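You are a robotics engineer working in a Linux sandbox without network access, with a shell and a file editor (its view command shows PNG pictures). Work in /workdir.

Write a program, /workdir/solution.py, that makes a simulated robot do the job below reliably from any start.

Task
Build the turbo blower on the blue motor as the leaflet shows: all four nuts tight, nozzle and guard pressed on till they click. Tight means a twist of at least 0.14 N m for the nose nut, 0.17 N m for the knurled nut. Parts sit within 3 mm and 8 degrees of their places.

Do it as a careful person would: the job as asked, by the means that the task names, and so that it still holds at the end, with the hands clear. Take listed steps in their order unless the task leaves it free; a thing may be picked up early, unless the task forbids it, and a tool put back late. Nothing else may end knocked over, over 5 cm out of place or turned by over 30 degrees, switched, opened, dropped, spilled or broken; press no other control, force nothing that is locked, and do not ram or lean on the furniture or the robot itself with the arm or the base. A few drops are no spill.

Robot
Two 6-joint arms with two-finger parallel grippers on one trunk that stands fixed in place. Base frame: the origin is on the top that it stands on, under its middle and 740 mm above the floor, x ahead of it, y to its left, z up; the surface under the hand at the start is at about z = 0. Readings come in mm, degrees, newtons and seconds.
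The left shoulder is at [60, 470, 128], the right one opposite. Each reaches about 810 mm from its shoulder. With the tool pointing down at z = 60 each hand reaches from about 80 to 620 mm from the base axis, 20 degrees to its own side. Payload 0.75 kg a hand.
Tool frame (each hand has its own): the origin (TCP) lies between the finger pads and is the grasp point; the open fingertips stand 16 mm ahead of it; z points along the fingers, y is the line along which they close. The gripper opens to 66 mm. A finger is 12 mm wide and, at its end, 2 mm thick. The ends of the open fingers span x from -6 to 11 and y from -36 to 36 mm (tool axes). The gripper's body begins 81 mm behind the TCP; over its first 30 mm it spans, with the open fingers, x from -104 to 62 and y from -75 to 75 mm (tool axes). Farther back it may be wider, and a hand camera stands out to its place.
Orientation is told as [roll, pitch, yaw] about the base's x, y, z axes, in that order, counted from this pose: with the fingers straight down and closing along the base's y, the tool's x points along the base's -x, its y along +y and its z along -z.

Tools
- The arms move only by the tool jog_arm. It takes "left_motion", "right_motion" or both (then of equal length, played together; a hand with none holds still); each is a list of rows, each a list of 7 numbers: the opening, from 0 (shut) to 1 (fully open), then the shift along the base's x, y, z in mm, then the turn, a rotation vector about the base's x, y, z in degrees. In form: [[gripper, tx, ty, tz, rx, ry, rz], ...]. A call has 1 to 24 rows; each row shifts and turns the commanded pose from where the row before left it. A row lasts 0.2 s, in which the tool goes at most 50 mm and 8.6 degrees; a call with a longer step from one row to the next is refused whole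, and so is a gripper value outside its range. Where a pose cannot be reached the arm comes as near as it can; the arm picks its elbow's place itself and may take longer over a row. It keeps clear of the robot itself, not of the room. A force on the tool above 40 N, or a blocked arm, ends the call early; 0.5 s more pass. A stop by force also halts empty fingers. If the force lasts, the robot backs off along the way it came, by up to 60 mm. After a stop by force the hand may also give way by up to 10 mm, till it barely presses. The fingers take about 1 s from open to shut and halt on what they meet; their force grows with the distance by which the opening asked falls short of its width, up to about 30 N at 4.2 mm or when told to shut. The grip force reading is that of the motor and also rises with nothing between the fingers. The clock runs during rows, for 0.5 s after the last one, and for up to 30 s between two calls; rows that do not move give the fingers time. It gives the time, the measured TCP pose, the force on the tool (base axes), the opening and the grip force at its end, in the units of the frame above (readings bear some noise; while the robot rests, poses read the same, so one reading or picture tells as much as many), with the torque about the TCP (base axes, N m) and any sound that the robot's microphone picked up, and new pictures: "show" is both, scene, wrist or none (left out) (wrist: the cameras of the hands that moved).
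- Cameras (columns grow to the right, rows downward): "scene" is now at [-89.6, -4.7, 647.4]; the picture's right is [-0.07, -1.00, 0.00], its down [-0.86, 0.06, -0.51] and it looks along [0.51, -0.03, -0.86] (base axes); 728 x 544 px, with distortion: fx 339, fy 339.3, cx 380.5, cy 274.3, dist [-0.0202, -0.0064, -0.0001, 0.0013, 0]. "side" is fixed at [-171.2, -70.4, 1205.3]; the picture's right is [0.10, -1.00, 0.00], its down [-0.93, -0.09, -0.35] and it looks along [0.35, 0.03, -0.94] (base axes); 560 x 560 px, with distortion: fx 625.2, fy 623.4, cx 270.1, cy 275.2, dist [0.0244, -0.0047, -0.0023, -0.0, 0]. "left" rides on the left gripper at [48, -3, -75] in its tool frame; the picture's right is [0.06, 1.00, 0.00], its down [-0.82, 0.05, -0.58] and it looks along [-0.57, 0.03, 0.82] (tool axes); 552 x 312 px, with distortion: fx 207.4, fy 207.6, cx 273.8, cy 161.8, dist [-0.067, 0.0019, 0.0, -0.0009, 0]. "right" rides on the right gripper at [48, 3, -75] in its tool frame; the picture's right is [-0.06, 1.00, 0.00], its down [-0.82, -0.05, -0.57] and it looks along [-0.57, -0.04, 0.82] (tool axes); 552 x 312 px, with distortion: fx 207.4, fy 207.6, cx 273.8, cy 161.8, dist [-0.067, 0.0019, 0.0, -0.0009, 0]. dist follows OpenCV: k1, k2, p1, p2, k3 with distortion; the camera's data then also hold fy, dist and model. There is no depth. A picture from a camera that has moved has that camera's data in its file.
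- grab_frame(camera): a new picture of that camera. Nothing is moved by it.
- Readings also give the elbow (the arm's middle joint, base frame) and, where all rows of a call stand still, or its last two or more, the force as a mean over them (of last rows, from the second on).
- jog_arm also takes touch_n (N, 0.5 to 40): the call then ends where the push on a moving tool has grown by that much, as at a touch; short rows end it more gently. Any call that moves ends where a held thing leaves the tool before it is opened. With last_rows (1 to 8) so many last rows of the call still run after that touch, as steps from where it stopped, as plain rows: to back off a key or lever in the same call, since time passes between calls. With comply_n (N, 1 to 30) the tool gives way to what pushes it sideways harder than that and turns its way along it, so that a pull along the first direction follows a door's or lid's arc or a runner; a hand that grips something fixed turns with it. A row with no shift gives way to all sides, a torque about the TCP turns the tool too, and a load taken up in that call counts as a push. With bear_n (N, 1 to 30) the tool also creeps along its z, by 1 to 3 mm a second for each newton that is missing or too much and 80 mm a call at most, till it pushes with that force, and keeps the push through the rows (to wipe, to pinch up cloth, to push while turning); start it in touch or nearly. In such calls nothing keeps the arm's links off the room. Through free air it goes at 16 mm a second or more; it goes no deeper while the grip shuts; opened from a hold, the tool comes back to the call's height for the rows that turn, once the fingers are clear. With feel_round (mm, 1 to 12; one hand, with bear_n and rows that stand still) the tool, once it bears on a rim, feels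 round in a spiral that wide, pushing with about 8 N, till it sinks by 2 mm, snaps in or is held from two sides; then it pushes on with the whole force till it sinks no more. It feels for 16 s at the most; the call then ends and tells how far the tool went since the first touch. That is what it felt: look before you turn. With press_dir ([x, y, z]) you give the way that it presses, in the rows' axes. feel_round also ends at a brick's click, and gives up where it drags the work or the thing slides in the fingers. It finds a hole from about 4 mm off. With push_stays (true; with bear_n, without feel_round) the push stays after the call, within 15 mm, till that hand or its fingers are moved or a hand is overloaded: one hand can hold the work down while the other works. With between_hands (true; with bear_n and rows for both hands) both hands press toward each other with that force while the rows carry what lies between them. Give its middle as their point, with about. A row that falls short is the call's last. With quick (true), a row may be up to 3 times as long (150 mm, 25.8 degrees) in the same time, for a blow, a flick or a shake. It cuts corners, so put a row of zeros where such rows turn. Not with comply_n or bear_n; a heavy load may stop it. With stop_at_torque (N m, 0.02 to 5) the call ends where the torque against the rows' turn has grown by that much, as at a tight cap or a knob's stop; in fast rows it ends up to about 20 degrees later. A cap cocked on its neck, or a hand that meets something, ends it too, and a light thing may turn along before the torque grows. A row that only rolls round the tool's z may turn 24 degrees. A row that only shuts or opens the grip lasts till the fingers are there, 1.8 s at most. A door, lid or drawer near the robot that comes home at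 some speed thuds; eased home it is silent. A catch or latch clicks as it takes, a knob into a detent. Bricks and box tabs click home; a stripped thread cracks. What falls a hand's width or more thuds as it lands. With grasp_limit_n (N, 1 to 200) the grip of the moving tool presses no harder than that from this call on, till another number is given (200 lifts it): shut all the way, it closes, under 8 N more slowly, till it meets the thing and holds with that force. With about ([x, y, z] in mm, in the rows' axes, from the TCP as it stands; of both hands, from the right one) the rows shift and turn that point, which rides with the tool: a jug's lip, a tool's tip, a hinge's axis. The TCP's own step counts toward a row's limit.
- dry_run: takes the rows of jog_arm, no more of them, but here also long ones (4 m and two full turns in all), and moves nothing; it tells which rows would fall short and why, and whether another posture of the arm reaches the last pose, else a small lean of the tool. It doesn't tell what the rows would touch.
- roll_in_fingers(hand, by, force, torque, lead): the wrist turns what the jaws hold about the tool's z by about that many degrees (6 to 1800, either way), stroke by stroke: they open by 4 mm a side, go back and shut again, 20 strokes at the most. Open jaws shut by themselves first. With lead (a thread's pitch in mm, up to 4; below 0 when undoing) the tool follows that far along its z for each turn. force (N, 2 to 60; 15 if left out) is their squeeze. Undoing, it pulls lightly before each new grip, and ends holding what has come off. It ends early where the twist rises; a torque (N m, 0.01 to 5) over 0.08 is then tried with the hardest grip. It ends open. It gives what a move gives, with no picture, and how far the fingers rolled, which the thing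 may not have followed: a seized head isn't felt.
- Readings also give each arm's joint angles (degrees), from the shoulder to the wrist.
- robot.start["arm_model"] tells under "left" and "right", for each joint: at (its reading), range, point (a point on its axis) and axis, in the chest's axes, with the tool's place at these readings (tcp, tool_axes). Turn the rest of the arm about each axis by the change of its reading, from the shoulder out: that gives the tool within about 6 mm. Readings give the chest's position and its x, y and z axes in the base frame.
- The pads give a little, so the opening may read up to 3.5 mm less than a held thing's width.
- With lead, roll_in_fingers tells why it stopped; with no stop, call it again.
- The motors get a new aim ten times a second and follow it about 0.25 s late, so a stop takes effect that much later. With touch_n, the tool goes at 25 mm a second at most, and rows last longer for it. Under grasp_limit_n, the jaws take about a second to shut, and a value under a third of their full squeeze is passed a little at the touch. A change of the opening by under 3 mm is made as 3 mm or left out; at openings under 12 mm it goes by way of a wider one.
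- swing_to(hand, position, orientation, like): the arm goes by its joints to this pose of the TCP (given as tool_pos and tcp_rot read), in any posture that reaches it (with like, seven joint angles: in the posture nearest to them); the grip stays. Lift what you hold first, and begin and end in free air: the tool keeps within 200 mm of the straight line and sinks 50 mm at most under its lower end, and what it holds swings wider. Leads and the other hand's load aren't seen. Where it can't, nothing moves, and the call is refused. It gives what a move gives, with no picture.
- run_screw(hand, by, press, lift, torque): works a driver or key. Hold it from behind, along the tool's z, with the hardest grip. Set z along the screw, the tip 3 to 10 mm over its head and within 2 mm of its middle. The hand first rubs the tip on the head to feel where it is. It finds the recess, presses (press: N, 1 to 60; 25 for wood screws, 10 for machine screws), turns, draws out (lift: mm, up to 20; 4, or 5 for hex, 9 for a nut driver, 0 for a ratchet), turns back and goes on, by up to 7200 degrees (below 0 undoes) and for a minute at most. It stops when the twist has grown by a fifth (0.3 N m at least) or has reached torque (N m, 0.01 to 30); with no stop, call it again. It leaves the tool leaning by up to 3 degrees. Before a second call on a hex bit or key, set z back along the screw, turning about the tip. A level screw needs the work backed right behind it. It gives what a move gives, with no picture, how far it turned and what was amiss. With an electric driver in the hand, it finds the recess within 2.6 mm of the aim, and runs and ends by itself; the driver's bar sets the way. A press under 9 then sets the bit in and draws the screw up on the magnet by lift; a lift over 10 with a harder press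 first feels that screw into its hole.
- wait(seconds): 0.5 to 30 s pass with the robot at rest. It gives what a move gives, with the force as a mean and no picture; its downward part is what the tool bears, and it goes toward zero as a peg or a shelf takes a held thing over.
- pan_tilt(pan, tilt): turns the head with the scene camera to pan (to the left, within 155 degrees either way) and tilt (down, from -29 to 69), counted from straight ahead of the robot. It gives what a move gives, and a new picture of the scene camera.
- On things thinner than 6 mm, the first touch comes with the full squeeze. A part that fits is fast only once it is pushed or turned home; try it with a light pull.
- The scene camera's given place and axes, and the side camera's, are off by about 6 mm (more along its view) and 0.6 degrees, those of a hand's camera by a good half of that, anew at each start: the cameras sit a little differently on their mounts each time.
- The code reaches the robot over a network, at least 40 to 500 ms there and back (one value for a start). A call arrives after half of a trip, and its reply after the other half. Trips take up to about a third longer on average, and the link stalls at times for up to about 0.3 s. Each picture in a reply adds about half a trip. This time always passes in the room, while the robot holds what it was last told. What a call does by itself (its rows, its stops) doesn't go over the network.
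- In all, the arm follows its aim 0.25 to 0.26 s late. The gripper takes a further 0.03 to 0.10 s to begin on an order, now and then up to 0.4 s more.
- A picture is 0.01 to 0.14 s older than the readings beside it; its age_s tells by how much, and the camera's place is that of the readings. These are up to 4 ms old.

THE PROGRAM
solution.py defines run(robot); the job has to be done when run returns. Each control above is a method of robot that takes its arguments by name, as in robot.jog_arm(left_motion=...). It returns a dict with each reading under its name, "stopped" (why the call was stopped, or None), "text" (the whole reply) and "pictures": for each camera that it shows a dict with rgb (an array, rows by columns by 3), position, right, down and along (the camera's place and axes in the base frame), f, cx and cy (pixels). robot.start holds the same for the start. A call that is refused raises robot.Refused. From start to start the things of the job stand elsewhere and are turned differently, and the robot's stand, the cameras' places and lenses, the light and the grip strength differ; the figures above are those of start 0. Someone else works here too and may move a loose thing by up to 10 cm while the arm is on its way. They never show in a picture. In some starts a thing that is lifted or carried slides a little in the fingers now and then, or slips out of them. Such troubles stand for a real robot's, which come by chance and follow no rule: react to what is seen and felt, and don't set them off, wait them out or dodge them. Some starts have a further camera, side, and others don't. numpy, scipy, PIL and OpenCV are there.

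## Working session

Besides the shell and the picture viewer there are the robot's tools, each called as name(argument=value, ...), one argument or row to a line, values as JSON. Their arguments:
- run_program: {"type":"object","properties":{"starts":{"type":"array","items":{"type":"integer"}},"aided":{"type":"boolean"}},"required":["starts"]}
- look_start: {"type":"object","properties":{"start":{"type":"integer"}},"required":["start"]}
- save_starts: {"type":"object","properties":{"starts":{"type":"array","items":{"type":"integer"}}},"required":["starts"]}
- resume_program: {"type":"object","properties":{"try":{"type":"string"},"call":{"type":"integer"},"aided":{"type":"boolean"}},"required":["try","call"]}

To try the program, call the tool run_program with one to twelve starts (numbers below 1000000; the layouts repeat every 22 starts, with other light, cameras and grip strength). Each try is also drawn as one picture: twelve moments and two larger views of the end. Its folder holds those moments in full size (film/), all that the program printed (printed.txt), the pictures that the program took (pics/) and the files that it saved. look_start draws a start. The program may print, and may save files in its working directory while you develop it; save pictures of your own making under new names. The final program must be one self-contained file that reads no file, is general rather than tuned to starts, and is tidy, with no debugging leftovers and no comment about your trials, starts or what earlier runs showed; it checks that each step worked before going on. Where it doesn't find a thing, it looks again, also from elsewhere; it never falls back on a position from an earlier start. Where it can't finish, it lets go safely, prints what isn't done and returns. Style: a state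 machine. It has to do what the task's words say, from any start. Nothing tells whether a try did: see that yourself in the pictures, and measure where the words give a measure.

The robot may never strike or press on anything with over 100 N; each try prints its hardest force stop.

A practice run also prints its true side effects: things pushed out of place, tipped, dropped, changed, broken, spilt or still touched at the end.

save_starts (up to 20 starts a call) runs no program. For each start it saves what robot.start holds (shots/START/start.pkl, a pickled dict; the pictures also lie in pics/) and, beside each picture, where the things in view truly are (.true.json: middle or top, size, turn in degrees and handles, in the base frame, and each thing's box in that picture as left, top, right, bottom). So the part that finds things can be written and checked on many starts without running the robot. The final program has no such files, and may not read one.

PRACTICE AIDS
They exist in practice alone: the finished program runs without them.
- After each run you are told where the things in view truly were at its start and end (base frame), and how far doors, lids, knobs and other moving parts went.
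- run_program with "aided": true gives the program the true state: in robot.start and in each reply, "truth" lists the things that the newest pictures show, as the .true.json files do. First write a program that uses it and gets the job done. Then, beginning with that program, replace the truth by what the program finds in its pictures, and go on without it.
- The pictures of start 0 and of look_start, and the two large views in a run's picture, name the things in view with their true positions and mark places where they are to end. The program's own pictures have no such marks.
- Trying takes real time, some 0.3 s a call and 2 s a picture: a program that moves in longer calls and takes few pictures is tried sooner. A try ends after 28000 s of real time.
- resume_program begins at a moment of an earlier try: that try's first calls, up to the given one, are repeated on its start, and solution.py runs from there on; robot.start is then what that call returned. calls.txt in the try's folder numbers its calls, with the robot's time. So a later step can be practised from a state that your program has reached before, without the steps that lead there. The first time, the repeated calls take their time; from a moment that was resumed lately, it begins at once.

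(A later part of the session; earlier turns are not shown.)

```bash
cd /workdir && cat src/m_build.py; cat devexp.py
```

```text
# ---------------------------------------------------------------- the job

State = enum.Enum("State", "SURVEY CALIBRATE NEXT SEARCH APPROACH GRASP CARRY SET_DOWN INSERT TIGHTEN PRESS RELEASE CHECK "
                           "RECOVER GIVE_UP FINISH DONE")
PARKED = {side: pose(DOWN, (290, shoulder[1], 290)) for side, shoulder in SHOULDERS.items()}
HEAD_POSES = ((0, 59), (15, 54), (-15, 54), (0, 66))
FINGERTIPS = np.array([3, 0, 14.0])
STROKE_END, PITCH = 160.0, 1.1
MOST_SETBACKS, MOST_TURNS = 8, 90  # for one step: mishaps, and turns of the state machine


class Builder:
    """The state machine; each state is the method of its name and returns the next state."""

    def __init__(self, robot):
        self.robot = robot
        self.arms = [Arm(robot, side) for side in SHOULDERS]
        self.room = Room()
        self.head_error = np.zeros(3)
        self.state = State.SURVEY
        self.steps, self.filled, self.refuted = list(STEPS), [], []
        self.arm = self.thing = self.choice = self.hold = None
        self.width = self.gripped = 0.0
        self.setbacks = self.turns = self.misses = 0
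        self.trouble = self.lost_at = None
        self.calibrated = False

    def run(self):
        while self.state is not State.DONE:
            self.state = self.advance()

    def advance(self):
        self.turns += 1
        if self.turns == MOST_TURNS and self.steps:
            self.trouble = "it does not get on"
            return State.GIVE_UP
        try:
            return getattr(self, self.state.name.lower())()
        except (Halted, Blocked, self.robot.Refused) as trouble:
            self.setbacks += 1
            self.trouble = str(trouble)
            if self.state is State.FINISH:
                return State.FINISH if self.setbacks < MOST_SETBACKS + 4 else State.DONE
            if self.state is State.GIVE_UP:
                return State.FINISH
            return State.RECOVER if self.setbacks < MOST_SETBACKS and self.room.leaflet is not None else State.GIVE_UP

    # ------------------------------------------------------------ what the states share

    @property
    def step(self):
        return self.steps[0]

    def planner(self, thing):
        seats = [seat for seat in self.step.seats if not any(seat is taken for taken in self.filled)]
        return Planner(self.arms, self.room, self.step, seats, thing)

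    def go(self, arm, tool, opening=None, margin=22.0, look=False):
        """Bring a hand to a pose through free air, the other one out of its way first."""
        for other in self.arms:
            if other is not arm and tool is not PARKED[arm.side]:
                self.park(other)
        if not arm.aim_known:
            arm.fix_aim()
        load = self.thing if self.hold is not None and arm is self.arm else None
        balls = hand_balls(max(arm.width, opening or 0))
        if load:
            balls = np.concatenate([balls, load_balls(load.kind, self.hold)])
        pace = 18 if load and load.kind is CASING else 40
        path = route(arm, self.room.solids(without=load), arm.solve(tool), balls, margin, pace)
        arm.trim, arm.opening = np.zeros(6), arm.opening if opening is None else opening
        return arm.follow(path, rest=2, look=look)

    def park(self, arm):
        if remoteness(arm.tool, PARKED[arm.side]) > 60:
            self.go(arm, PARKED[arm.side], FULL_OPENING)

    def head_view(self):
        view = View(self.robot.grab_frame(camera="scene")["pictures"]["scene"])
        view.pose = shift(*self.head_error) @ view.pose
        view.covered = view.cover([hull for arm in self.arms for hull in arm.hulls])
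        return view

    def candidates(self):
        """The loose things that are the next part, or else those that may turn out to be it."""
        kind = self.step.kind
        things = [thing for thing in self.room.loose if all(norm(thing.middle - spot) > 15 for spot in self.refuted)]
        return ([thing for thing in things if thing.kind is kind] or
                [thing for thing in things if thing.kind.paint is kind.paint is Paint.BRASS and thing.clarity < 1.2])

    def height(self):
        """How far the held part is above its seat."""
        return (self.arm.tool @ self.hold)[2, 3] - self.choice.part[2, 3]

    def check_hold(self, view):
        """See how the part sits in the fingers now; return how far it has moved there."""
        if self.arm.width < 0.5 * self.gripped:
            raise Halted("the %s has left the fingers" % self.thing.kind.name)
        before, self.hold = self.hold, inv(view.tool) @ in_hand(view, self.thing.kind, self.hold).pose
        return remoteness(self.hold, before)

    # ------------------------------------------------------------ getting to know the bench

    def survey(self):
        """With the hands out of the picture, find the motor, the leaflet and the rack."""
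        for arm in self.arms:
            arm.fix_aim()
            arm.follow(spaced(arm, [arm.joints, arm.solve(PARKED[arm.side])], 40)[1:], rest=2)
        for pan, tilt in HEAD_POSES:
            view = View(self.robot.pan_tilt(pan=pan, tilt=tilt)["pictures"]["scene"])
            plate = find_plate(view, shift(310, 0, PLATE_HEIGHT), 170)
            self.room.motor = shift(*view.on_level(view.pixels(plate.pose[:3, 3]), PLATE_HEIGHT)[0])
            if plate.share > 0.7 and furnish(self.room, view):
                take_stock(self.room, view)
                return State.CALIBRATE
        self.room.leaflet = None
        raise Blocked("the motor, the rack or the leaflet is not in sight")

    def calibrate(self):
        """Look at the plate from many postures, which tells each arm's errors and shows what lies round the motor."""
        calibration, pictures = Calibration(self.arms, self.room), []
        for arm in self.arms:
            arm.offsets, arm.mount, views = np.zeros(6), arm.nominal_mount, []
            for tool in calibration.viewpoints(arm, 11):
                views.append(self.go(arm, tool, margin=40, look=True))
                pictures.append((arm, arm.reply))
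                calibration.add_plate(arm, views[-1])
            calibration.add_fingers(arm, views)
            if calibration.count(arm) < 6:
                raise Blocked("the %s camera does not make out the motor" % arm.side)
        self.park(self.arms[-1])
        view = self.head_view()
        self.head_error = (self.room.motor - find_plate(view, self.room.motor, 24, (-10, 0, 10)).pose)[:3, 3]
        view.pose = shift(*self.head_error) @ view.pose
        furnish(self.room, view)
        self.room.loose = []
        for view in [view] + [arm.view(reply) for arm, reply in pictures]:
            take_stock(self.room, view)
        self.calibrated = True
        return State.NEXT

    def next(self):
        if not self.steps:
            return State.FINISH
        take_stock(self.room, self.head_view())
        things = self.candidates()
        if not things:
            return State.SEARCH
        self.thing = min(things, key=lambda thing: self.planner(thing).take().cost + 2 * (thing.clarity < 0.25))
        return State.APPROACH

    def search(self):
        """Look for the next part from the head, then with the hands' cameras, first where the head cannot see."""
        for arm in self.arms:
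            self.park(arm)
        view = self.head_view()
        take_stock(self.room, view)
        places = grid_of(600, 20) + (0, 0, 10)
        places = places[(places[:, 0] > -60) & (distances(self.room.solids(), places).min(1) > 4)]
        worths = np.where(sight_gaps(self.room.solids(), places, view.pose[:3, 3]) < 8, 30.0, 1.0)
        if self.lost_at is not None:
            worths *= 1 + 30 * np.exp(-(norm((places - self.lost_at)[:, :2]) / 130) ** 2)
        for _ in range(14):
            if self.candidates():
                return State.NEXT
            spot = lookout(self.arms, self.room, places, worths, (150, 250))
            view = self.go(spot.arm, spot.tool, FULL_OPENING, look=True)
            take_stock(self.room, view)
            if self.lost_at is not None:
                take_stock(self.room, view, PLATE_HEIGHT)
            clear = sight_gaps(self.room.solids(), places, view.pose[:3, 3]) > 5
            worths[clear & view.shows(view.pixels(places)) & (np.abs(view.scale(places) - 2.6) < 2)] *= 0.03
        self.refuted = []
        self.setbacks += 2
        raise Blocked("the %s is not to be found" % self.step.kind.name)

    # ------------------------------------------------------------ taking a part

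    def inspect(self, view):
        """Tell from a close picture what the chosen thing is and just how it lies."""
        thing = self.thing
        paint = take_stock(self.room, view, thing.level)
        if not view.shows(view.pixels(thing.middle)):
            return False
        kind, fit = examine(view, paint, thing, view.covered if thing.level else view.cover(self.room.screens()))
        if fit.share < 0.42 or fit.seen < 0.45:
            return False
        thing.kind, thing.pose, thing.clarity = kind, fit.pose, max(view.scale(thing.middle), 1.2)
        if thing not in self.room.loose:
            self.room.loose.append(thing)
        return True

    def approach(self):
        """Bring a hand before the part and look at it; plan anew if it lies otherwise than was thought."""
        thing = self.thing
        choice = self.planner(thing).take()
        seen = False
        if choice.arm:
            self.arm = choice.arm
            seen = self.inspect(self.go(choice.arm, choice.tool @ shift(z=-BACK_OFF), opening_for(choice.width), look=True))
        if not seen and thing in self.room.loose:
            points = np.concatenate(thing.hulls)
            spot = lookout([choice.arm] if choice.arm else self.arms, self.room, points, np.ones(len(points)),
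                           np.array([100, 150]) + 1.5 * thing.kind.radius, thing)
            seen = self.inspect(self.go(spot.arm, spot.tool, FULL_OPENING, look=True))
            if not seen and thing in self.room.loose:
                self.room.loose.remove(thing)
                self.refuted.append(thing.middle)
        if not seen or thing.kind is not self.step.kind:
            return State.NEXT
        self.choice = self.planner(thing).take()
        if not self.choice.arm:
            raise Blocked("the %s cannot be gripped where it lies" % thing.kind.name)
        if choice.arm is not self.choice.arm or remoteness(self.choice.tool, choice.tool) > 16:
            return State.APPROACH
        outside = self.choice.tool @ shift(z=-BACK_OFF)
        if remoteness(outside, self.arm.aimed) > 16 or self.arm.opening != opening_for(self.choice.width):
            self.go(self.arm, outside, opening_for(self.choice.width))
        return State.GRASP

    def grasp(self):
        arm, choice, thing, kind = self.arm, self.choice, self.thing, self.thing.kind
        thing.failed_grips.append(choice.tool)
        near = shift(z=-(kind.height - kind.tips + 6))
        view = arm.slide(choice.tool @ near, look=True, rest=2)
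        fit = sharpen(view, kind, choice.part, 2, view.covered if thing.level else view.cover(self.room.screens()))
        if fit.seen > 0.45 and fit.share < 0.25:
            raise Halted("the %s is no longer there" % kind.name)
        if fit.seen > 0.6 and fit.share > 0.5:
            change = shift(*(carry(fit.pose, kind.middle) - carry(choice.part, kind.middle)) * (1, 1, 0))
            choice.tool, choice.part = change @ choice.tool, change @ choice.part
        arm.settle(choice.tool @ near, FINGERTIPS, 1.8, 4)
        arm.slide(choice.tool, 6)
        arm.settle(choice.tool, FINGERTIPS, 1.5, 1.5)
        arm.grip(0, 14 if kind is BEARING else 200)
        if abs(arm.width - choice.width + 1) > 4:
            raise Halted("the fingers have not closed on the %s" % kind.name)
        self.hold, self.width, self.gripped = inv(arm.tool) @ choice.part, choice.width, arm.width
        self.hold[1, 3] -= carry(self.hold, (kind.tips + 2) * UP)[1]
        lifted = shift(z=5) @ arm.aimed
        arm.slide(lifted, 3, rest=0)
        self.check_hold(arm.slide(lifted @ shift(z=5 - BACK_OFF), 8, look=True))
        thing.level, thing.failed_grips, self.misses = 0.0, [], 0
        return State.CARRY

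    def carry(self):
        """Bring the part over its seat, or over a free spot from which it can be taken in a better way."""
        choice = self.planner(self.thing).put(self.arm, self.hold, self.width, self.misses < 2)
        if not choice.arm:
            raise Blocked("there is no place for the %s" % self.thing.kind.name)
        self.choice = choice
        outside = shift(z=18) @ choice.part if choice.seat is None else choice.part @ self.step.lead_in
        if self.check_hold(self.go(self.arm, shift(z=7) @ outside @ inv(self.hold), look=True)) > 6:
            return State.CARRY
        choice.tool = choice.part @ inv(self.hold)
        return State.SET_DOWN if choice.seat is None else State.INSERT

    def set_down(self):
        arm, choice = self.arm, self.choice
        foot = self.hold[:3, 3]
        arm.slide(shift(z=4) @ choice.tool, 8)
        arm.settle(shift(z=4) @ choice.tool, foot, 2.0, 1.0)
        arm.slide(shift(z=-1.5) @ choice.tool, 2)
        arm.grip(opening_for(self.width))
        self.thing.pose = shift(*(carry(arm.tool, foot) - choice.part[:3, 3]) * (1, 1, 0)) @ choice.part
        self.thing.moves += 1
        self.hold = None
        arm.slide(arm.aimed @ shift(z=-BACK_OFF), 8)
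        return State.APPROACH

    # ------------------------------------------------------------ fitting it

    def insert(self):
        arm, step, choice = self.arm, self.step, self.choice
        lead_in = choice.part @ step.lead_in @ inv(self.hold)
        arm.snapped = False
        self.misses += 1
        arm.slide(lead_in, 5)
        arm.settle(lead_in, self.hold[:3, 3], 1.0 if step.kind is VANE else 0.7, 3.5)
        if step.kind is VANE:
            for back, tilt, height in ((8, 7, 1), (-2, 7, 0), (-1, 0, -3), (3, 0, -3), (-2, 0, -3), (0, 0, -3)):
                arm.slide(choice.part @ tipped(back, tilt, height) @ inv(self.hold), 2.5)
            if self.height() > 2:
                raise Halted("the vane does not go into its slot")
            return State.RELEASE
        self.lower(step.entry - 7, 2, step.entry - 2.5, look=True)
        if step.twist_needed:
            return State.TIGHTEN
        if step.clicks:
            return State.PRESS
        above_step = shift(z=SHAFT_STEP - choice.seat[2, 3] + 6) @ choice.tool
        if choice.seat[2, 3] < 0:
            arm.slide(above_step, 6)
            arm.settle(above_step, self.hold[:3, 3], 1.0, 5)
        self.lower(step.lowest - 3, 5, step.lowest + 2.5)
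        return State.PRESS if step.lowest else State.RELEASE

    def lower(self, aim, pace, enough, look=False):
        """Lower the part toward a height over its seat; if it stays higher than enough, feel for the way in."""
        arm = self.arm
        view = arm.slide(shift(z=aim) @ self.choice.tool, pace, look=look)
        if view:
            self.check_hold(view)
        if self.height() > enough:
            self.check_hold(arm.send([arm.row()] * 3, look=True, bear_n=4, feel_round=3, press_dir=[0, 0, -1]))
            if self.height() > enough:
                raise Halted("the %s does not go in" % self.thing.kind.name)
            self.choice.tool = shift(z=-self.height()) @ arm.tool

    def regrip(self, height):
        """Let go of a nut that is this high over its seat, wind the wrist back and take the nut again."""
        arm, kind = self.arm, self.thing.kind
        pads = np.array([1.0, 0, 14])
        arm.grip(kind.width + 9)
        arm.roll(-STROKE_END - arm.rolled)
        tool = pose(self.choice.tool[:3, :3])
        tool = tool @ pose(rz(bearing_of((inv(tool) @ arm.tool)[:, 0])))
        tool = shift(*carry(self.choice.part, (height + kind.tips + 2) * UP) - carry(tool, pads)) @ tool
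        arm.settle(tool, pads, 1.6, 2.2, tries=4)
        arm.relax()
        arm.grip(0)
        if arm.width < 0.6 * kind.width:
            raise Halted("the %s is not on its thread" % kind.name)

    def tighten(self):
        """Run a nut down by long strokes of the wrist, then turn it by short ones till the fingers slip on it."""
        arm = self.arm
        height, seated, proofs = min(self.height(), self.step.entry), False, 0
        self.hold = None
        for _ in range(20):
            self.regrip(height)
            before = arm.rolled
            try:
                if seated:
                    twists = []
                    for _ in range(3):
                        arm.roll(15, 8)
                        twists.append(arm.twist)
                    seated = np.median(twists) >= self.step.twist_needed
                    proofs += seated
                else:
                    arm.roll(STROKE_END - arm.rolled, stop_at_torque=0.1)
            except Halted as stop:
                seated = "torque" in str(stop)
            if proofs == 2:
                return State.RELEASE
            height = max(height - PITCH * (arm.rolled - before) / 360, 0)
        raise Halted("the %s does not get tight" % self.thing.kind.name)

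    def press(self):
        """Push a part home: the guard by its knob, the nozzle with the fingers in its mouth, the bearing by its top."""
        arm, step, kind = self.arm, self.step, self.step.kind
        if kind is not GUARD and not arm.snapped:
            opening, depth = (40, 2) if kind is NOZZLE else (17, 0)
            lowest = min(block((-1.6, 8.5), (0,), (16,)), key=lambda corner: carry(arm.tool, corner)[2])
            tip = lowest if tilt_of(arm.tool) > 8 else np.array([3, 0, 16])
            height = self.height()
            arm.grip(min(self.width + 8, FULL_OPENING))
            self.hold = None
            tool = pose(self.choice.tool[:3, :3])
            tool = shift(*carry(self.choice.part, (kind.height - depth) * UP) - carry(tool, tip)) @ tool
            arm.slide(shift(z=height + depth + 8) @ tool, 6)
            arm.grip(opening)
            arm.settle(shift(z=height + depth + 6) @ tool, tip, 1.5, 4)
            arm.slide(tool, 4)
        for force in (8, 14, 19, 23, 26, 28, 30, 30):
            if not arm.snapped:
                with contextlib.suppress(Halted):
                    arm.send([arm.row()] * 8, bear_n=force, press_dir=[0, 0, -1])
            if not step.clicks and (arm.tool - tool)[2, 3] < 2:
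                break
        return State.RELEASE

    def release(self):
        arm, step = self.arm, self.step
        self.hold = None
        if arm.opening == 0:
            arm.grip(min(self.width + 8, FULL_OPENING))
        top = self.choice.part[2, 3] + max(step.kind.height, step.entry) + 14
        arm.slide(shift(z=max(top - carry(arm.aimed, FINGERTIPS)[2], 10)) @ arm.aimed, 8, rest=0)
        return State.CHECK

    def check(self):
        """See that the part sits where it belongs."""
        step, thing, seat = self.step, self.thing, self.choice.part
        fit = on_motor(self.arm.look(), step.kind, seat)
        thing.pose = seat
        self.room.loose.remove(thing)
        self.room.built.append(thing)
        self.filled.append(self.choice.seat)
        self.steps.pop(0)
        self.setbacks = self.turns = 0
        self.refuted, self.lost_at, self.thing = [], None, None
        return State.NEXT

    # ------------------------------------------------------------ mishaps, and the end

    def recover(self):
        """Draw back from whatever went wrong, with the part if it is still in the fingers."""
        if not self.calibrated:
            return State.CALIBRATE
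        arm = self.arm
        if arm is None or self.thing is None:
            return State.NEXT
        arm.fix_aim()
        if self.hold is not None:
            arm.grip(0)
            if arm.width < 0.5 * self.gripped:
                self.lost_at, self.hold = (arm.tool @ self.hold)[:3, 3], None
                self.room.loose.remove(self.thing)
        elif arm.opening == 0:
            arm.grip(opening_for(self.thing.kind.width))
        tips = carry(arm.tool, FINGERTIPS)
        if norm((tips - self.room.motor[:3, 3])[:2]) < PLATE_RADIUS and tips[2] > PLATE_HEIGHT:
            clear = self.room.motor[2, 3] + self.step.seats[0][2, 3] + self.step.entry + self.step.kind.height + 12
            arm.slide(shift(z=max(clear - tips[2], 5)) @ arm.aimed, 5)
        elif tips[2] < 60:
            arm.slide(arm.aimed @ shift(z=-40), 6)
        return State.NEXT if self.hold is None else State.CARRY

    def give_up(self):
        """Put down what is held, and say what is left to do."""
        left = collections.Counter(step.kind.name for step in self.steps)
        print("Not finished (%s). Not fitted: %s." % (self.trouble, ", ".join("%d %s" % (n, name) for name, n in left.items())))
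        self.steps, step = [], self.step
        if self.hold is not None:
            self.choice = Planner(self.arms, self.room, step, step.seats, self.thing).onto_bench(self.arm, self.hold, self.width)
            if self.choice.arm:
                self.go(self.arm, shift(z=25) @ self.choice.tool)
                self.set_down()
        return State.FINISH

    def finish(self):
        if self.room.leaflet is not None:
            for arm in self.arms:
                self.park(arm)
        return State.DONE


def run(robot):
    Builder(robot).run()
class Dev(Builder):
    def stop(s): return len(s.steps)<=CFG.get('until',-1) or s.state.name in CFG.get('stop','').split(',')
```

```bash
cd /workdir && cat tr.py vs.py ts.py pics.py showfit.py | head -220; cat build.py; cat devlog.py
```

```text
import sys,re
from u import rundir
# tr.py run [states whose calls are shown] [from] [to]
show=sys.argv[2].split(',') if len(sys.argv)>2 else []; lo=int(sys.argv[3]) if len(sys.argv)>3 else 0; hi=int(sys.argv[4]) if len(sys.argv)>4 else 1e9
st='';n=0
for l in open(rundir(sys.argv[1])+'/trace.txt'):
    l=l.rstrip()
    m=re.match(r'\s*#(\d+)',l)
    if m: n=int(m.group(1))
    if l.startswith('#'): st=l.split()[1]
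    if not lo<=n<=hi: continue
    if l.startswith('#') and not(st in show or 'all' in show or st in('APPROACH','SEARCH','RECOVER')): continue
    if l.startswith('     #') and not(st in show or 'all' in show): continue
    print(re.sub(r' +',' ',l).replace('[ ','[').replace(' ]',']'))
import sys,re,glob
import numpy as np
# vane insertion table
for d in sorted(glob.glob('runs/%03d_start*'%int(sys.argv[1]))):
    L=open(d+'/trace.txt').read().split('\n')
    for i,l in enumerate(L):
        if re.match(r'#\d+ INSERT diffuser',l):
            j=i+1
            while not L[j].startswith(('#','!!')): j+=1
            rel=[np.array(re.search(r'rel \[([^\]]*)\]',x).group(1).split(),float) for x in L[i+1:j] if 'rel [' in x]
            prev=L[i-1]; tr=re.search(r'tilt (\d+)',prev); fail=L[j].startswith('!!')
            if len(sys.argv)>2 and not fail: continue
            k=j
            while k<len(L) and not re.search('on_motor|in_hand',L[k]): k+=1
            nx=L[k] if k<len(L) else ''
            print(d[-2:],l.split()[0],L[i+1].split()[1],'tilt',tr and tr.group(1),'FAIL' if fail else 'ok  ',' | '.join('%.1f %.1f %.1f'%tuple(r[:3]) for r in rel[-7:]),'->',re.sub(' +',' ',nx[nx.find('z['):]) if 'TRUE' in nx else '')
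import sys,re,glob
import numpy as np
for d in sorted(glob.glob('runs/%03d_start*'%int(sys.argv[1]))):
    L=open(d+'/trace.txt').read().split('\n')
    for i,l in enumerate(L):
        if re.match(r'#\d+ TIGHTEN',l):
            j=i+1
            while not L[j].startswith(('#','!!')): j+=1
            out=[]; last=None
            for x in L[i+1:j]:
                m=re.search(r' w ([\d.]+) gf (\d+).*tips \[([^\]]*)\] tw (\S+) rolled (\S+)',x)
                if not m: continue
                w,gf,t,tw,r=m.groups(); t=np.array(t.split(),float); r=int(r)
                if last is not None and r>last+3: out.append('%d:%s%s%s'%(r-last,tw.replace('0.','.'),'T' if 'torque grew' in x else 'L' if 'left the' in x else 'F' if 'stopped' in x else '','(%.0f,%.0f w%s)'%(t[0],t[1],w) if np.hypot(*t[:2])>2.5 else ''))
                last=r
            k=j
            while k<len(L) and not re.search('on_motor|^!!',L[k]): k+=1
            print(d[-2:],l.split()[0],l.split()[2],L[i+1].split()[1],'calls',j-i,' '.join(out),'->',re.sub(' +',' ',L[k][L[k].find('share'):])[:150] if 'on_motor' in L[k] else L[k][:60])
from dv import *
import sys
# pics.py run n1,n2,.. [scale] [x0,y0,x1,y1]
ns=[int(x) for x in sys.argv[2].split(',')]; k=float(sys.argv[3]) if len(sys.argv)>3 else 1.5; b=[int(x) for x in sys.argv[4].split(',')] if len(sys.argv)>4 else [0,0,9999,9999]
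ims=[]
for e in getlog(sys.argv[1]):
    if 'r' in e and e['n'] in ns:
        for p in e['r']['pictures'].values():
            if p['file']: im=up(rgb(p)[b[1]:b[3],b[0]:b[2]],k); cv2.putText(im,str(e['n']),(0,14),0,.5,(255,255,255)); ims.append(im)
save('a',grid(ims,max(1,min(len(ims),int(1700//ims[0].shape[1])))))
from fits import *
# showfit.py runs filter [from to] [scale]: whole pictures with the fit
ims=[]; k_=float(sys.argv[5]) if len(sys.argv)>5 else 1
for n in sys.argv[1].split(','):
  for k in notes(n):
    if not all(w in k['fn']+k['kind'] for w in sys.argv[2].split(',')): continue
    if len(sys.argv)>3 and not int(sys.argv[3])<=k['n']<=int(sys.argv[4]): continue
    im=overlay(k['v'],[(KN[k['kind']].shape,k['pose'])],2,10,[0,0,999,999]); im=cv2.resize(im,None,fx=k_/2,fy=k_/2,interpolation=cv2.INTER_AREA)
    cv2.putText(im,'%s %d %s %.2f'%(n,k['n'],k['fn'],k['share']),(0,14),0,.5,(255,255,255)); ims.append(im)
save('a',grid(ims[:12],max(1,int(1700//ims[0].shape[1]))))
import sys,glob,json,os
# usage: build.py final | build.py [k=v ...]
src='\n\n'.join(open(f).read().strip('\n')+'\n' for f in sorted(glob.glob('/workdir/src/*.py')))
if sys.argv[1:]==['final']: open('/workdir/solution.py','w').write(src); sys.exit()
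cfg={}
for a in sys.argv[1:]:
    k,v=a.split('=',1); cfg[k]=int(v) if v.lstrip('-').isdigit() else v
if 'from' in cfg:
    from u import rundir
    n,call=cfg['from'].split(':'); d=rundir(n); f=sorted(glob.glob(d+'/ck_%04d_*.pkl'%int(call)),key=os.path.getmtime)[0 if cfg.get('first',1) else -1]; cfg['ckpt']=f; cfg['call']=int(call); print(f)
parts=[src]+[open('/workdir/'+f).read() for f in('devlog.py','devtruth.py')]+['CFG=%r\n'%cfg,open('/workdir/'+cfg.get('exp','devexp')+'.py').read(),open('/workdir/devtail.py').read()]
open('/workdir/solution.py','w').write('\n'.join(parts)); compile('\n'.join(parts),'solution.py','exec')
import pickle as _pk, os as _os, time as _tm, glob as _gl
class Logged:
    def __init__(s,robot):
        s._r=robot; s.Refused=robot.Refused; s._f=open('log.pkl','wb'); s._seen=set(); s.n=0
        s.truth=[]; s.start=robot.start; s._put('start',{},robot.start,0)
    def _put(s,name,kw,r,dt):
        new=sorted(set(_gl.glob('pics/*.png'))-s._seen); s._seen|=set(new)
        if r.get('pictures'): s.truth=r.get('truth',[])
        d=dict(r); P={}
        for c,p in (r.get('pictures') or {}).items():
            f=[x for x in new if x.endswith('_'+c+'.png')]
            P[c]={k:v for k,v in p.items() if k!='rgb'}; P[c]['file']=f[-1] if f else None; p['file']=P[c]['file']
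        d['pictures']=P
        _pk.dump(dict(n=s.n,name=name,kw=kw,r=d,dt=dt),s._f); s._f.flush()
    def note(s,tag,**kw):
        _pk.dump(dict(n=s.n,name='note',tag=tag,kw=kw),s._f); s._f.flush()
    def __getattr__(s,name):
        def call(**kw):
            t=_tm.time(); r=getattr(s._r,name)(**kw); s.n+=1; s._put(name,kw,r,_tm.time()-t); return r
        return call
```

```bash
cd /workdir && for s in 1; do python tr.py 25_$s all 170 260 | cut -c1-200 | head -120; done
```

```text
#170 APPROACH diffuser vane left 13 cpu 34
 #171 l rows 15 w 18.5 gf 0 F [4. -3. 6.] at [430. 96. 81.]
 examine diffuser vane share 0.71 n 55 seen 1.00 [0.3 -0.3 -0.5 -0.1 0.1 7.6] at [425.3 77.3 11.3] TRUE c[424. 74. 12.] z[0. 24.] yaw -97 tilt 0
#171 GRASP diffuser vane left 13 cpu 35
 #172 l rows 6 w 18.5 gf 0 F [3. -2. 6.] rel [0.1 0.6 -16. -0.1 0.3 0.3]
 sharpen diffuser vane share 0.62 n 48 seen 1.00 [0.3 0. -0.3 -0.1 0.1 -0.7] at [425.4 77. 11.] TRUE c[424. 74. 12.] z[0. 24.] yaw -97 tilt 0
 #173 l rows 4 w 18.5 gf 0 F [1. 0. 4.] rel [2. 0.3 2.6 0.2 0.3 -0.1]
 #174 l rows 2 w 18.5 gf 0 F [-2. 2. -9.] rel [-0.3 -1.7 1.6 0.6 0.5 -0.3]
 #175 l rows 2 w 18.5 gf 0 F [-10. 6. -5.] rel [1.1 1. -0.3 0.3 0.4 -0.3]
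 #176 l rows 2 w 18.5 gf 0 F [-6. 6. -4.] rel [-0.5 -0.1 -0.5 0.4 0.5 -0.2]
 #177 l rows 3 w 5.9 gf 34 F [3. -1. 0.] rel [-1.8 -0. -1. 0.3 0.4 -0.1]
 #178 l rows 2 w 5.9 gf 33 F [4. -3. -7.] rel [-2.8 0. -4.7 0.2 0.4 -0.2]
 #179 l rows 8 w 5.9 gf 33 F [-3. 1. -10.] rel [-1.6 -0.1 -56.2 0.4 0.4 -0.1]
 in_hand diffuser vane share 0.68 n 53 seen 1.00 [1.1 0.7 0.6 -0.5 0. -0.] near 0.68 far 0.71 [4.1 0.6 -1.5 -1.1 -2. -0.7] at [427.8 95.4 63.4] TRUE c[426. 92. 64.] z[52. 76.] yaw -98 tilt 1
#179 CARRY diffuser vane left 13 cpu 35
 #180 l rows 17 w 5.9 gf 33 F [10. -21. 3.] rel [8.2 -1. 21.3 0.2 -7. -0.2]
 in_hand diffuser vane share 0.60 n 47 seen 1.00 [-0.1 -0.1 -0.2 0.1 0.3 -1.] near 0.60 far 0.65 [3.5 -0.1 -3.3 -0.6 -1.2 -1.2] at [280. -87.2 108.3] TRUE c[279. -90. 109.] z[95. 123.] yaw -82 tilt 7
#180 INSERT diffuser vane left 13 cpu 35
 #181 l rows 3 w 5.9 gf 33 F [5. -10. -2.] rel [8. -1.1 14. 0.2 -6.9 0.1]
 #182 l rows 2 w 5.9 gf 33 F [6. -16. 2.] rel [8.1 1.2 14.4 0.3 -7.1 0.1]
 #183 l rows 2 w 5.9 gf 33 F [4. -8. -3.] rel [8.1 0.3 14.5 0.3 -7.1 0.1]
 #184 l rows 6 w 5.9 gf 33 F [2. -4. 10.] rel [9.4 -1.1 7.4 0.2 -7.6 -0.2]
 #185 l rows 6 w 5.9 gf 33 F [8. -21. 3.] rel [-0.9 0.2 5.2 0.3 -7.5 -0.2]
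 #186 l rows 4 w 5.7 gf 33 F [-9. 22. -2.] rel [-1.1 0.4 -0.2 0.2 -0.5 0.2]
 #187 l rows 3 w 5.7 gf 33 F [-12. 31. -1.] rel [-0.8 0.8 0.2 0.1 0.2 0.1]
 #188 l rows 4 w 5.7 gf 33 F [11. -26. 4.] rel [-0.8 0.9 0.1 0.2 -0.3 0.3]
 #189 l rows 2 w 5.7 gf 33 F [-10. 21. -3.] rel [-1.1 0.7 0.1 0.2 -0.2 -0.]
#189 RELEASE diffuser vane left 13 cpu 35
 #190 l rows 3 w 14.7 gf 0 F [-1. 3. -1.] at [280. -78. 108.]
 #191 l rows 3 w 14.7 gf 0 F [-2. 8. -8.] at [280. -79. 129.]
#191 CHECK diffuser vane left 13 cpu 35
 #192 l rows 1 w 14.7 gf 0 F [-3. 7. -8.] at [280. -79. 130.]
 on_motor diffuser vane share 0.66 n 49 seen 1.00 [-1.2 0.2 -0.9 -0.4 0.1 -1.5] near 0.66 far 0.84 [1.2 -1.2 -3. -4.4 -1.6 -1.] at [280.7 -79.9 86.9] TRUE c[279. -82. 88.] z[76. 100.] yaw -81 tilt 0
#192 NEXT diffuser vane left 12 cpu 35
#193 APPROACH diffuser vane left 12 cpu 37
 #194 l rows 21 w 65.8 gf 0 F [-7. 17. -10.] at [276. -62. 138.] stopped in row 4 (left hand): the force on the tool passed its limit at 46 N (the readings are from after the stop)
!! stopped in row 4 (left hand): the force on the tool passed its limit at 46 N (the readings are from after the stop); the commanded pose is now the measured one
#194 RECOVER diffuser vane left 12 cpu 37
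#195 NEXT diffuser vane left 12 cpu 37
#196 APPROACH diffuser vane left 12 cpu 38
 #198 l rows 20 w 65.6 gf 0 F [12. -1. 7.] at [290. 472. 291.]
 #200 r rows 25 w 18.5 gf 0 F [-1. -4. 3.] at [130. 159. 83.]
 examine diffuser vane share 0.77 n 50 seen 1.00 [-0.6 -0.2 -0.3 0. 0. -1.6] at [130.3 175.7 11.5] TRUE c[130. 176. 12.] z[0. 24.] yaw 89 tilt 0
#200 GRASP diffuser vane left 12 cpu 38
 #201 r rows 6 w 18.5 gf 0 F [-1. -16. 1.] rel [0.3 0.4 -15.7 0. -0. -0.1]
 sharpen diffuser vane share 0.79 n 62 seen 1.00 [0. 0.1 -0.4 0.2 0.1 1.6] at [130.3 175.8 11.] TRUE c[130. 176. 12.] z[0. 24.] yaw 89 tilt 0
 #202 r rows 4 w 18.5 gf 0 F [-2. -27. 2.] rel [0.9 0. 0.5 0.1 0.2 -0.1]
 #203 r rows 3 w 5.7 gf 33 F [-2. -24. 0.] rel [0.6 0.2 0.5 0. 0.2 -0.1]
 #204 r rows 2 w 5.7 gf 32 F [3. 22. -1.] rel [-3.9 -0.3 -6.4 0.2 -0.2 -0.3]
 #205 r rows 8 w 5.7 gf 33 F [1. 17. -4.] rel [1.3 1. -48.7 0.1 0.9 -0.]
 in_hand diffuser vane share 0.58 n 45 seen 1.00 [0.7 -0.1 0.4 0.9 0.3 0.4] near 0.58 far 0.73 [3. 0.1 -1. 1.9 1.7 1.4] at [129. 157.7 57.9] TRUE c[129. 159. 58.] z[46. 70.] yaw 88 tilt 1
#205 CARRY diffuser vane left 12 cpu 38
 #206 r rows 17 w 5.7 gf 33 F [-1. 0. 5.] rel [7.5 -0. 18.4 0.1 -6.9 0.2]
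 in_hand diffuser vane share 0.55 n 43 seen 1.00 [0.1 -0.4 -0. -0.5 -0. -0.7] near 0.55 far 0.68 [3.3 -0.6 -2.2 -0.3 -1.6 0.1] at [373.9 -32.3 106.] TRUE c[373. -33. 107.] z[93. 121.] yaw 73 tilt 7
#206 INSERT diffuser vane left 12 cpu 38
 #207 r rows 3 w 5.7 gf 32 F [1. 2. 6.] rel [7.8 0.3 12.6 0. -6.7 0.1]
 #208 r rows 6 w 5.7 gf 33 F [1. -0. 11.] rel [8.9 -0.2 6.6 -0.2 -7.2 -0.1]
 #209 r rows 6 w 5.7 gf 33 F [12. 17. 1.] rel [-0.5 0.4 4.5 -0.3 -7.5 -0.1]
 #210 r rows 4 w 5.5 gf 33 F [-8. -11. 1.] rel [-0.4 0.1 0.1 -0.2 -0.5 -0.2]
 #211 r rows 3 w 5.5 gf 33 F [-14. -20. 3.] rel [-0.3 0. -0.3 -0. 0.4 -0.2]
 #212 r rows 3 w 5.5 gf 33 F [11. 15. 2.] rel [-0.9 0.4 -0.4 -0.2 -0. 0.2]
 #213 r rows 2 w 5.5 gf 33 F [-7. -11. 2.] rel [-0.3 0.2 -0.3 -0.3 -0.2 0.1]
#213 RELEASE diffuser vane left 12 cpu 38
 #214 r rows 3 w 14.5 gf 0 F [-9. -12. -1.] at [370. -40. 101.]
 #215 r rows 4 w 14.5 gf 0 F [1. -0. -8.] at [368. -41. 125.]
#215 CHECK diffuser vane left 12 cpu 38
 #216 r rows 1 w 14.5 gf 0 F [1. 0. -8.] at [368. -41. 126.]
 on_motor diffuser vane share 0.57 n 42 seen 1.00 [-0.6 0.1 -0.7 -0.2 0.1 0.3] near 0.57 far 0.80 [0.8 -0.8 -2.1 -2.6 -0.5 0.6] at [371.6 -37.3 87.1] TRUE c[371. -38. 88.] z[76. 100.] yaw 73 tilt 0
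#216 NEXT diffuser vane left 11 cpu 38
#217 APPROACH diffuser vane left 11 cpu 39
 #218 r rows 17 w 65.8 gf 0 F [10. 2. 6.] at [288. -469. 292.]
 #219 l rows 19 w 18.0 gf 0 F [-17. 23. -2.] at [469. 45. 80.]
 examine diffuser vane share 0.78 n 61 seen 1.00 [-1.3 -0.5 -0.1 0.2 -0. -6.1] at [488.3 46.9 11.7] TRUE c[490. 46. 12.] z[0. 24.] yaw 9 tilt 0
#219 GRASP diffuser vane left 11 cpu 40
 #220 l rows 6 w 18.0 gf 0 F [3. -5. 6.] rel [0.2 -0.5 -15.8 0.1 -0. -0.]
 sharpen diffuser vane share 0.74 n 58 seen 1.00 [-0.5 0.2 -0.2 0.1 -0. -0.4] at [487.7 47. 11.5] TRUE c[490. 46. 12.] z[0. 24.] yaw 9 tilt 0
 #221 l rows 4 w 18.0 gf 0 F [4. -6. 6.] rel [0.7 -0.4 -0.8 0.3 0.1 0.2]
 #222 l rows 3 w 5.3 gf 33 F [-5. 5. 5.] rel [1.4 1. 2.2 -0.2 0.2 0.1]
 #223 l rows 2 w 5.3 gf 33 F [-6. 8. -6.] rel [-0.3 0.6 -3.3 -0.4 0.4 -0.]
 #224 l rows 8 w 5.3 gf 33 F [-0. 1. -8.] rel [1.4 0.8 -49. -0.5 0.4 0.3]
 in_hand diffuser vane share 0.45 n 35 seen 1.00 [0.9 0.2 0.3 0. 0.5 0.1] near 0.45 far 0.62 [5.7 0.2 -3. -0.6 -1.9 -1.2] at [471.2 45.2 59.6] TRUE c[473. 44. 60.] z[48. 72.] yaw 10 tilt 0
#224 CARRY diffuser vane left 11 cpu 40
 #225 l rows 19 w 5.3 gf 32 F [0. 1. 4.] rel [-0.2 1.3 19.6 0.5 -0.2 -0.1]
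 in_hand diffuser vane share 0.56 n 44 seen 1.00 [-0.1 0.2 -0.3 -1. 0.7 1.3] near 0.56 far 0.63 [4.1 0.3 -3.5 -0.7 2.4 -0.1] at [134.6 16.4 30.9] TRUE c[136. 16. 30.] z[17. 42.] yaw 16 tilt 1
#225 SET_DOWN diffuser vane left 11 cpu 41
 #226 l rows 4 w 5.3 gf 33 F [-0. 2. 6.] rel [0.3 1.7 1.7 0.5 -0.1 0.3]
 #227 l rows 2 w 5.3 gf 33 F [0. 19. 0.] rel [-0.1 -0. 3.1 0.7 -0.2 -0.1]
 #228 l rows 4 w 5.1 gf 33 F [-2. -15. 14.] rel [-0.8 -2.6 1.5 -0.2 -0.2 -0.3]
 #229 l rows 3 w 18.0 gf 0 F [-0. -0. 0.] rel [-0.7 -2.6 1.5 -0.2 -0.2 -0.3]
 #230 l rows 8 w 18.0 gf 0 F [1. 3. -9.] at [112. 7. 76.]
#230 APPROACH diffuser vane left 11 cpu 41
 #231 l rows 21 w 65.8 gf 0 F [12. -0. 9.] at [290. 469. 293.]
 #232 r rows 21 w 18.7 gf 0 F [1. 3. 6.] at [138. 13. 83.]
 examine diffuser vane share 0.80 n 52 seen 1.00 [0.3 0.6 -0.4 -0. 0. -0.2] at [136.7 12.5 11.4] TRUE c[136. 12. 12.] z[0. 24.] yaw 15 tilt 0
#232 GRASP diffuser vane left 11 cpu 41
 #233 r rows 6 w 18.7 gf 0 F [0. 3. 4.] rel [1. 0.2 -12.4 0.5 0.2 0.]
 sharpen diffuser vane share 0.72 n 47 seen 1.00 [0.4 -0.3 -1.1 0.1 -0. 0.3] at [137.1 12.4 10.3] TRUE c[136. 12. 12.] z[0. 24.] yaw 15 tilt 0
 #234 r rows 4 w 18.7 gf 0 F [0. 3. 5.] rel [-0.1 -0.7 2.3 0.5 0.1 0.1]
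 #235 r rows 2 w 18.7 gf 0 F [-2. -12. -2.] rel [-0.2 -0. 1.6 0.4 0.2 0.2]
 #236 r rows 2 w 18.7 gf 0 F [0. -2. -6.] rel [-0.3 0.1 0.4 0.5 0.2 0.2]
 #237 r rows 3 w 6.6 gf 33 F [2. 11. 0.] rel [-0.4 0.4 -0.1 0.4 0.2 0.2]
 #238 r rows 2 w 6.6 gf 33 F [0. -0. -8.] rel [-0.3 0.5 -5.1 0.6 0.2 0.1]
 #239 r rows 8 w 6.6 gf 33 F [-1. 0. -8.] rel [0.5 -1.1 -56.7 0.6 0.3 0.1]
 in_hand diffuser vane share 0.57 n 37 seen 1.00 [-0. -0. -0.3 -0.1 0.4 -1.3] near 0.57 far 0.74 [1.2 -0.3 -1.9 -0.4 -0.8 -1.8] at [136.4 10.7 67.3] TRUE c[136. 10. 69.] z[57. 81.] yaw 14 tilt 0
#239 CARRY diffuser vane left 11 cpu 41
 #240 r rows 17 w 6.6 gf 33 F [9. 12. 4.] rel [7.3 -0.3 24.4 0.2 -7.5 -0.3]
 in_hand diffuser vane share 0.62 n 40 seen 1.00 [-0.1 -0.3 -0.2 -0.6 0.4 0.2] near 0.62 far 0.78 [1.2 -0.7 -1.8 -1.6 -1. -0.1] at [367.3 -79.8 112.1] TRUE c[366. -82. 114.] z[100. 128.] yaw 22 tilt 8
#240 INSERT diffuser vane left 11 cpu 42
 #241 r rows 3 w 6.6 gf 33 F [8. 12. 3.] rel [6.6 0.9 18.1 0.3 -7.2 -0.2]
 #242 r rows 2 w 6.6 gf 33 F [1. 3. 5.] rel [8.9 0. 7. -0. -6.8 -0.2]
 #243 r rows 2 w 6.6 gf 33 F [2. 2. -5.] rel [8.1 -0.7 13.7 -0.1 -6.6 -0.3]
 #244 r rows 6 w 6.6 gf 33 F [-1. -1. 6.] rel [7.9 -0.1 5.6 0.1 -7.1 -0.]
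 #245 r rows 6 w 6.4 gf 33 F [14. 18. 1.] rel [-0.8 0. 4.2 0.3 -7.5 -0.2]
 #246 r rows 4 w 6.4 gf 33 F [-10. -11. 1.] rel [-1.7 0.5 0.2 0. -0.1 0.1]
 #247 r rows 3 w 6.4 gf 33 F [-15. -14. -1.] rel [-0.5 0.7 -1.6 0.1 0.4 0.2]
 #248 r rows 3 w 6.4 gf 33 F [15. 18. 0.] rel [-1. 0.5 -1.3 0.3 -0. -0.]
 #249 r rows 2 w 6.4 gf 32 F [-12. -13. -2.] rel [-0.6 0.8 -1.4 0.2 0.1 -0.1]
#249 RELEASE diffuser vane left 11 cpu 42
 #250 r rows 3 w 14.3 gf 0 F [-1. -1. -0.] at [365. -80. 105.]
 #251 r rows 3 w 14.3 gf 0 F [-0. -0. -8.] at [363. -82. 127.]
```

```bash
cd /workdir && grep -n '^!!' runs/025_start1/trace.txt | cut -c1-150; python tr.py 25_1 all 275 310 | cut -c1-220 | head -70
```

```text
166:!! the vane does not go into its slot
259:!! stopped in row 4 (left hand): the force on the tool passed its limit at 46 N (the readings are from after the stop); the commanded pose is now 
364:!! the fingers have not closed on the diffuser vane
384:!! the fingers have not closed on the diffuser vane
401:!! the fingers have not closed on the diffuser vane
426:!! the fingers have not closed on the diffuser vane
443:!! the fingers have not closed on the diffuser vane
465:!! the fingers have not closed on the diffuser vane
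482:!! the fingers have not closed on the diffuser vane
498:!! the fingers have not closed on the diffuser vane
 #275 r rows 2 w 42.0 gf 0 F [12. 1. 16.] rel [-0.6 0.7 -2.7 -0.8 -0.3 0.6]
 #276 r rows 2 w 41.8 gf 0 F [-14. -17. 10.] rel [-0.2 1. -2.5 -0.1 -0.5 -0.1]
 #277 r rows 2 w 42.2 gf 1 F [10. -3. 22.] rel [-0.1 1.1 -2.4 -0. -0.4 -0.3]
 #278 r rows 2 w 42.2 gf 0 F [10. -2. 21.] rel [-0.1 0.9 -2.5 -0.4 -0.6 -0.3]
 #279 r rows 3 w 0.0 gf 25 F [3. 1. 10.] rel [4. -0.1 9.1 -0.1 0.1 -0.5]
!! the fingers have not closed on the diffuser vane
#279 RECOVER diffuser vane left 10 cpu 45
 #281 r rows 3 w 17.8 gf 0 F [14. 13. -2.] at [433. -8. 18.]
 #282 r rows 8 w 18.0 gf 0 F [16. 14. -4.] at [443. -31. 43.]
#282 NEXT diffuser vane left 10 cpu 45
#283 APPROACH diffuser vane left 10 cpu 46
 #285 r rows 35 w 42.0 gf 0 F [4. 3. 5.] at [458. -46. 62.]
 examine diffuser vane share 0.83 n 69 seen 1.00 [-1. -0.3 0.4 -0. 0.3 0.1] at [429.4 15.5 0.8] TRUE c[430. 13. 3.] z[-3. 10.] yaw 81 tilt 90
#285 APPROACH diffuser vane left 10 cpu 47
 #287 r rows 28 w 66.0 gf 0 F [10. 0. 6.] at [289. -471. 292.]
 #289 l rows 30 w 42.0 gf 0 F [-13. 12. -0.] at [444. 35. 71.]
 examine diffuser vane share 0.75 n 63 seen 1.00 [0.4 0.4 0.8 0.1 -0.5 -0.] at [430.8 14.3 1.3] TRUE c[430. 13. 3.] z[-3. 10.] yaw 81 tilt 90
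#289 GRASP diffuser vane left 10 cpu 48
 #290 l rows 6 w 42.0 gf 0 F [6. -5. 6.] rel [-0.1 0.8 -15. 0.1 0.1 -0.2]
 sharpen diffuser vane share 0.71 n 60 seen 1.00 [-0.5 -0.9 -0.9 0. 1.2 -0.] at [429.9 14.3 0.3] TRUE c[430. 13. 3.] z[-3. 10.] yaw 81 tilt 90
 #291 l rows 4 w 41.8 gf 0 F [10. -7. 10.] rel [0.1 -0.1 -0.4 0.1 0.1 -0.2]
 #292 l rows 3 w 0.0 gf 23 F [9. -4. 10.] rel [1. -0.6 -2.3 -0.1 0.2 0.1]
!! the fingers have not closed on the diffuser vane
#292 RECOVER diffuser vane left 10 cpu 48
 #294 l rows 3 w 18.0 gf 0 F [15. -13. -2.] at [436. 19. 24.]
 #295 l rows 8 w 18.0 gf 0 F [-3. 2. -9.] at [442. 31. 54.]
#295 NEXT diffuser vane left 10 cpu 48
#296 APPROACH diffuser vane left 10 cpu 48
 #297 l rows 3 w 42.0 gf 0 F [-4. 2. -9.] at [445. 35. 65.]
 examine diffuser vane share 0.75 n 63 seen 1.00 [-0. 0.3 1. 0.3 1.4 -0.] at [430.6 2.8 1.6] TRUE c[429. 1. 3.] z[-3. 10.] yaw 83 tilt 90
#297 APPROACH diffuser vane left 10 cpu 49
 #299 l rows 30 w 66.0 gf 0 F [12. -1. 8.] at [288. 471. 291.]
 #301 r rows 28 w 42.0 gf 0 F [-13. -10. 1.] at [461. -37. 62.]
 examine diffuser vane share 0.81 n 67 seen 1.00 [0.1 -0.5 0.3 -0. 1.1 0.1] at [428.9 3.2 1.1] TRUE c[429. 1. 3.] z[-3. 10.] yaw 83 tilt 90
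#301 GRASP diffuser vane left 10 cpu 50
 #302 r rows 6 w 42.0 gf 0 F [-3. -3. 4.] rel [2.4 2.8 -14.8 -0.2 0. 0.]
 sharpen diffuser vane share 0.87 n 72 seen 1.00 [0.5 0. -0.3 -0.3 -1.4 0.2] at [428.7 3.4 1.2] TRUE c[429. 1. 3.] z[-3. 10.] yaw 83 tilt 90
 #303 r rows 2 w 42.0 gf 0 F [-18. -15. -1.] rel [-1.8 -3.3 -16.4 -0.1 0. 0.1]
 #304 r rows 2 w 42.0 gf 0 F [17. 14. -2.] rel [0.4 0.5 -14.8 -0.2 0.1 -0.1]
 #305 r rows 4 w 42.2 gf 1 F [4. -1. 10.] rel [0.1 0.9 -3.6 -0.1 0.2 -0.]
 #306 r rows 2 w 42.2 gf 0 F [-20. -20. 6.] rel [0.9 -2. -2.6 0.3 0.3 0.2]
 #307 r rows 2 w 41.8 gf 0 F [25. 15. 0.] rel [0.8 -2.1 -2.3 0.7 0.8 0.]
 #308 r rows 2 w 41.8 gf 0 F [-16. -15. 7.] rel [-0.1 -1.8 -1.9 0.2 0.1 -0.5]
 #309 r rows 2 w 41.6 gf 0 F [24. 15. 3.] rel [-0.1 -1.6 -1.9 0.4 0.3 -0.5]
 #310 r rows 2 w 41.4 gf 0 F [25. 15. 2.] rel [-0.9 -1. -1.7 0.5 0.4 -0.7]
```

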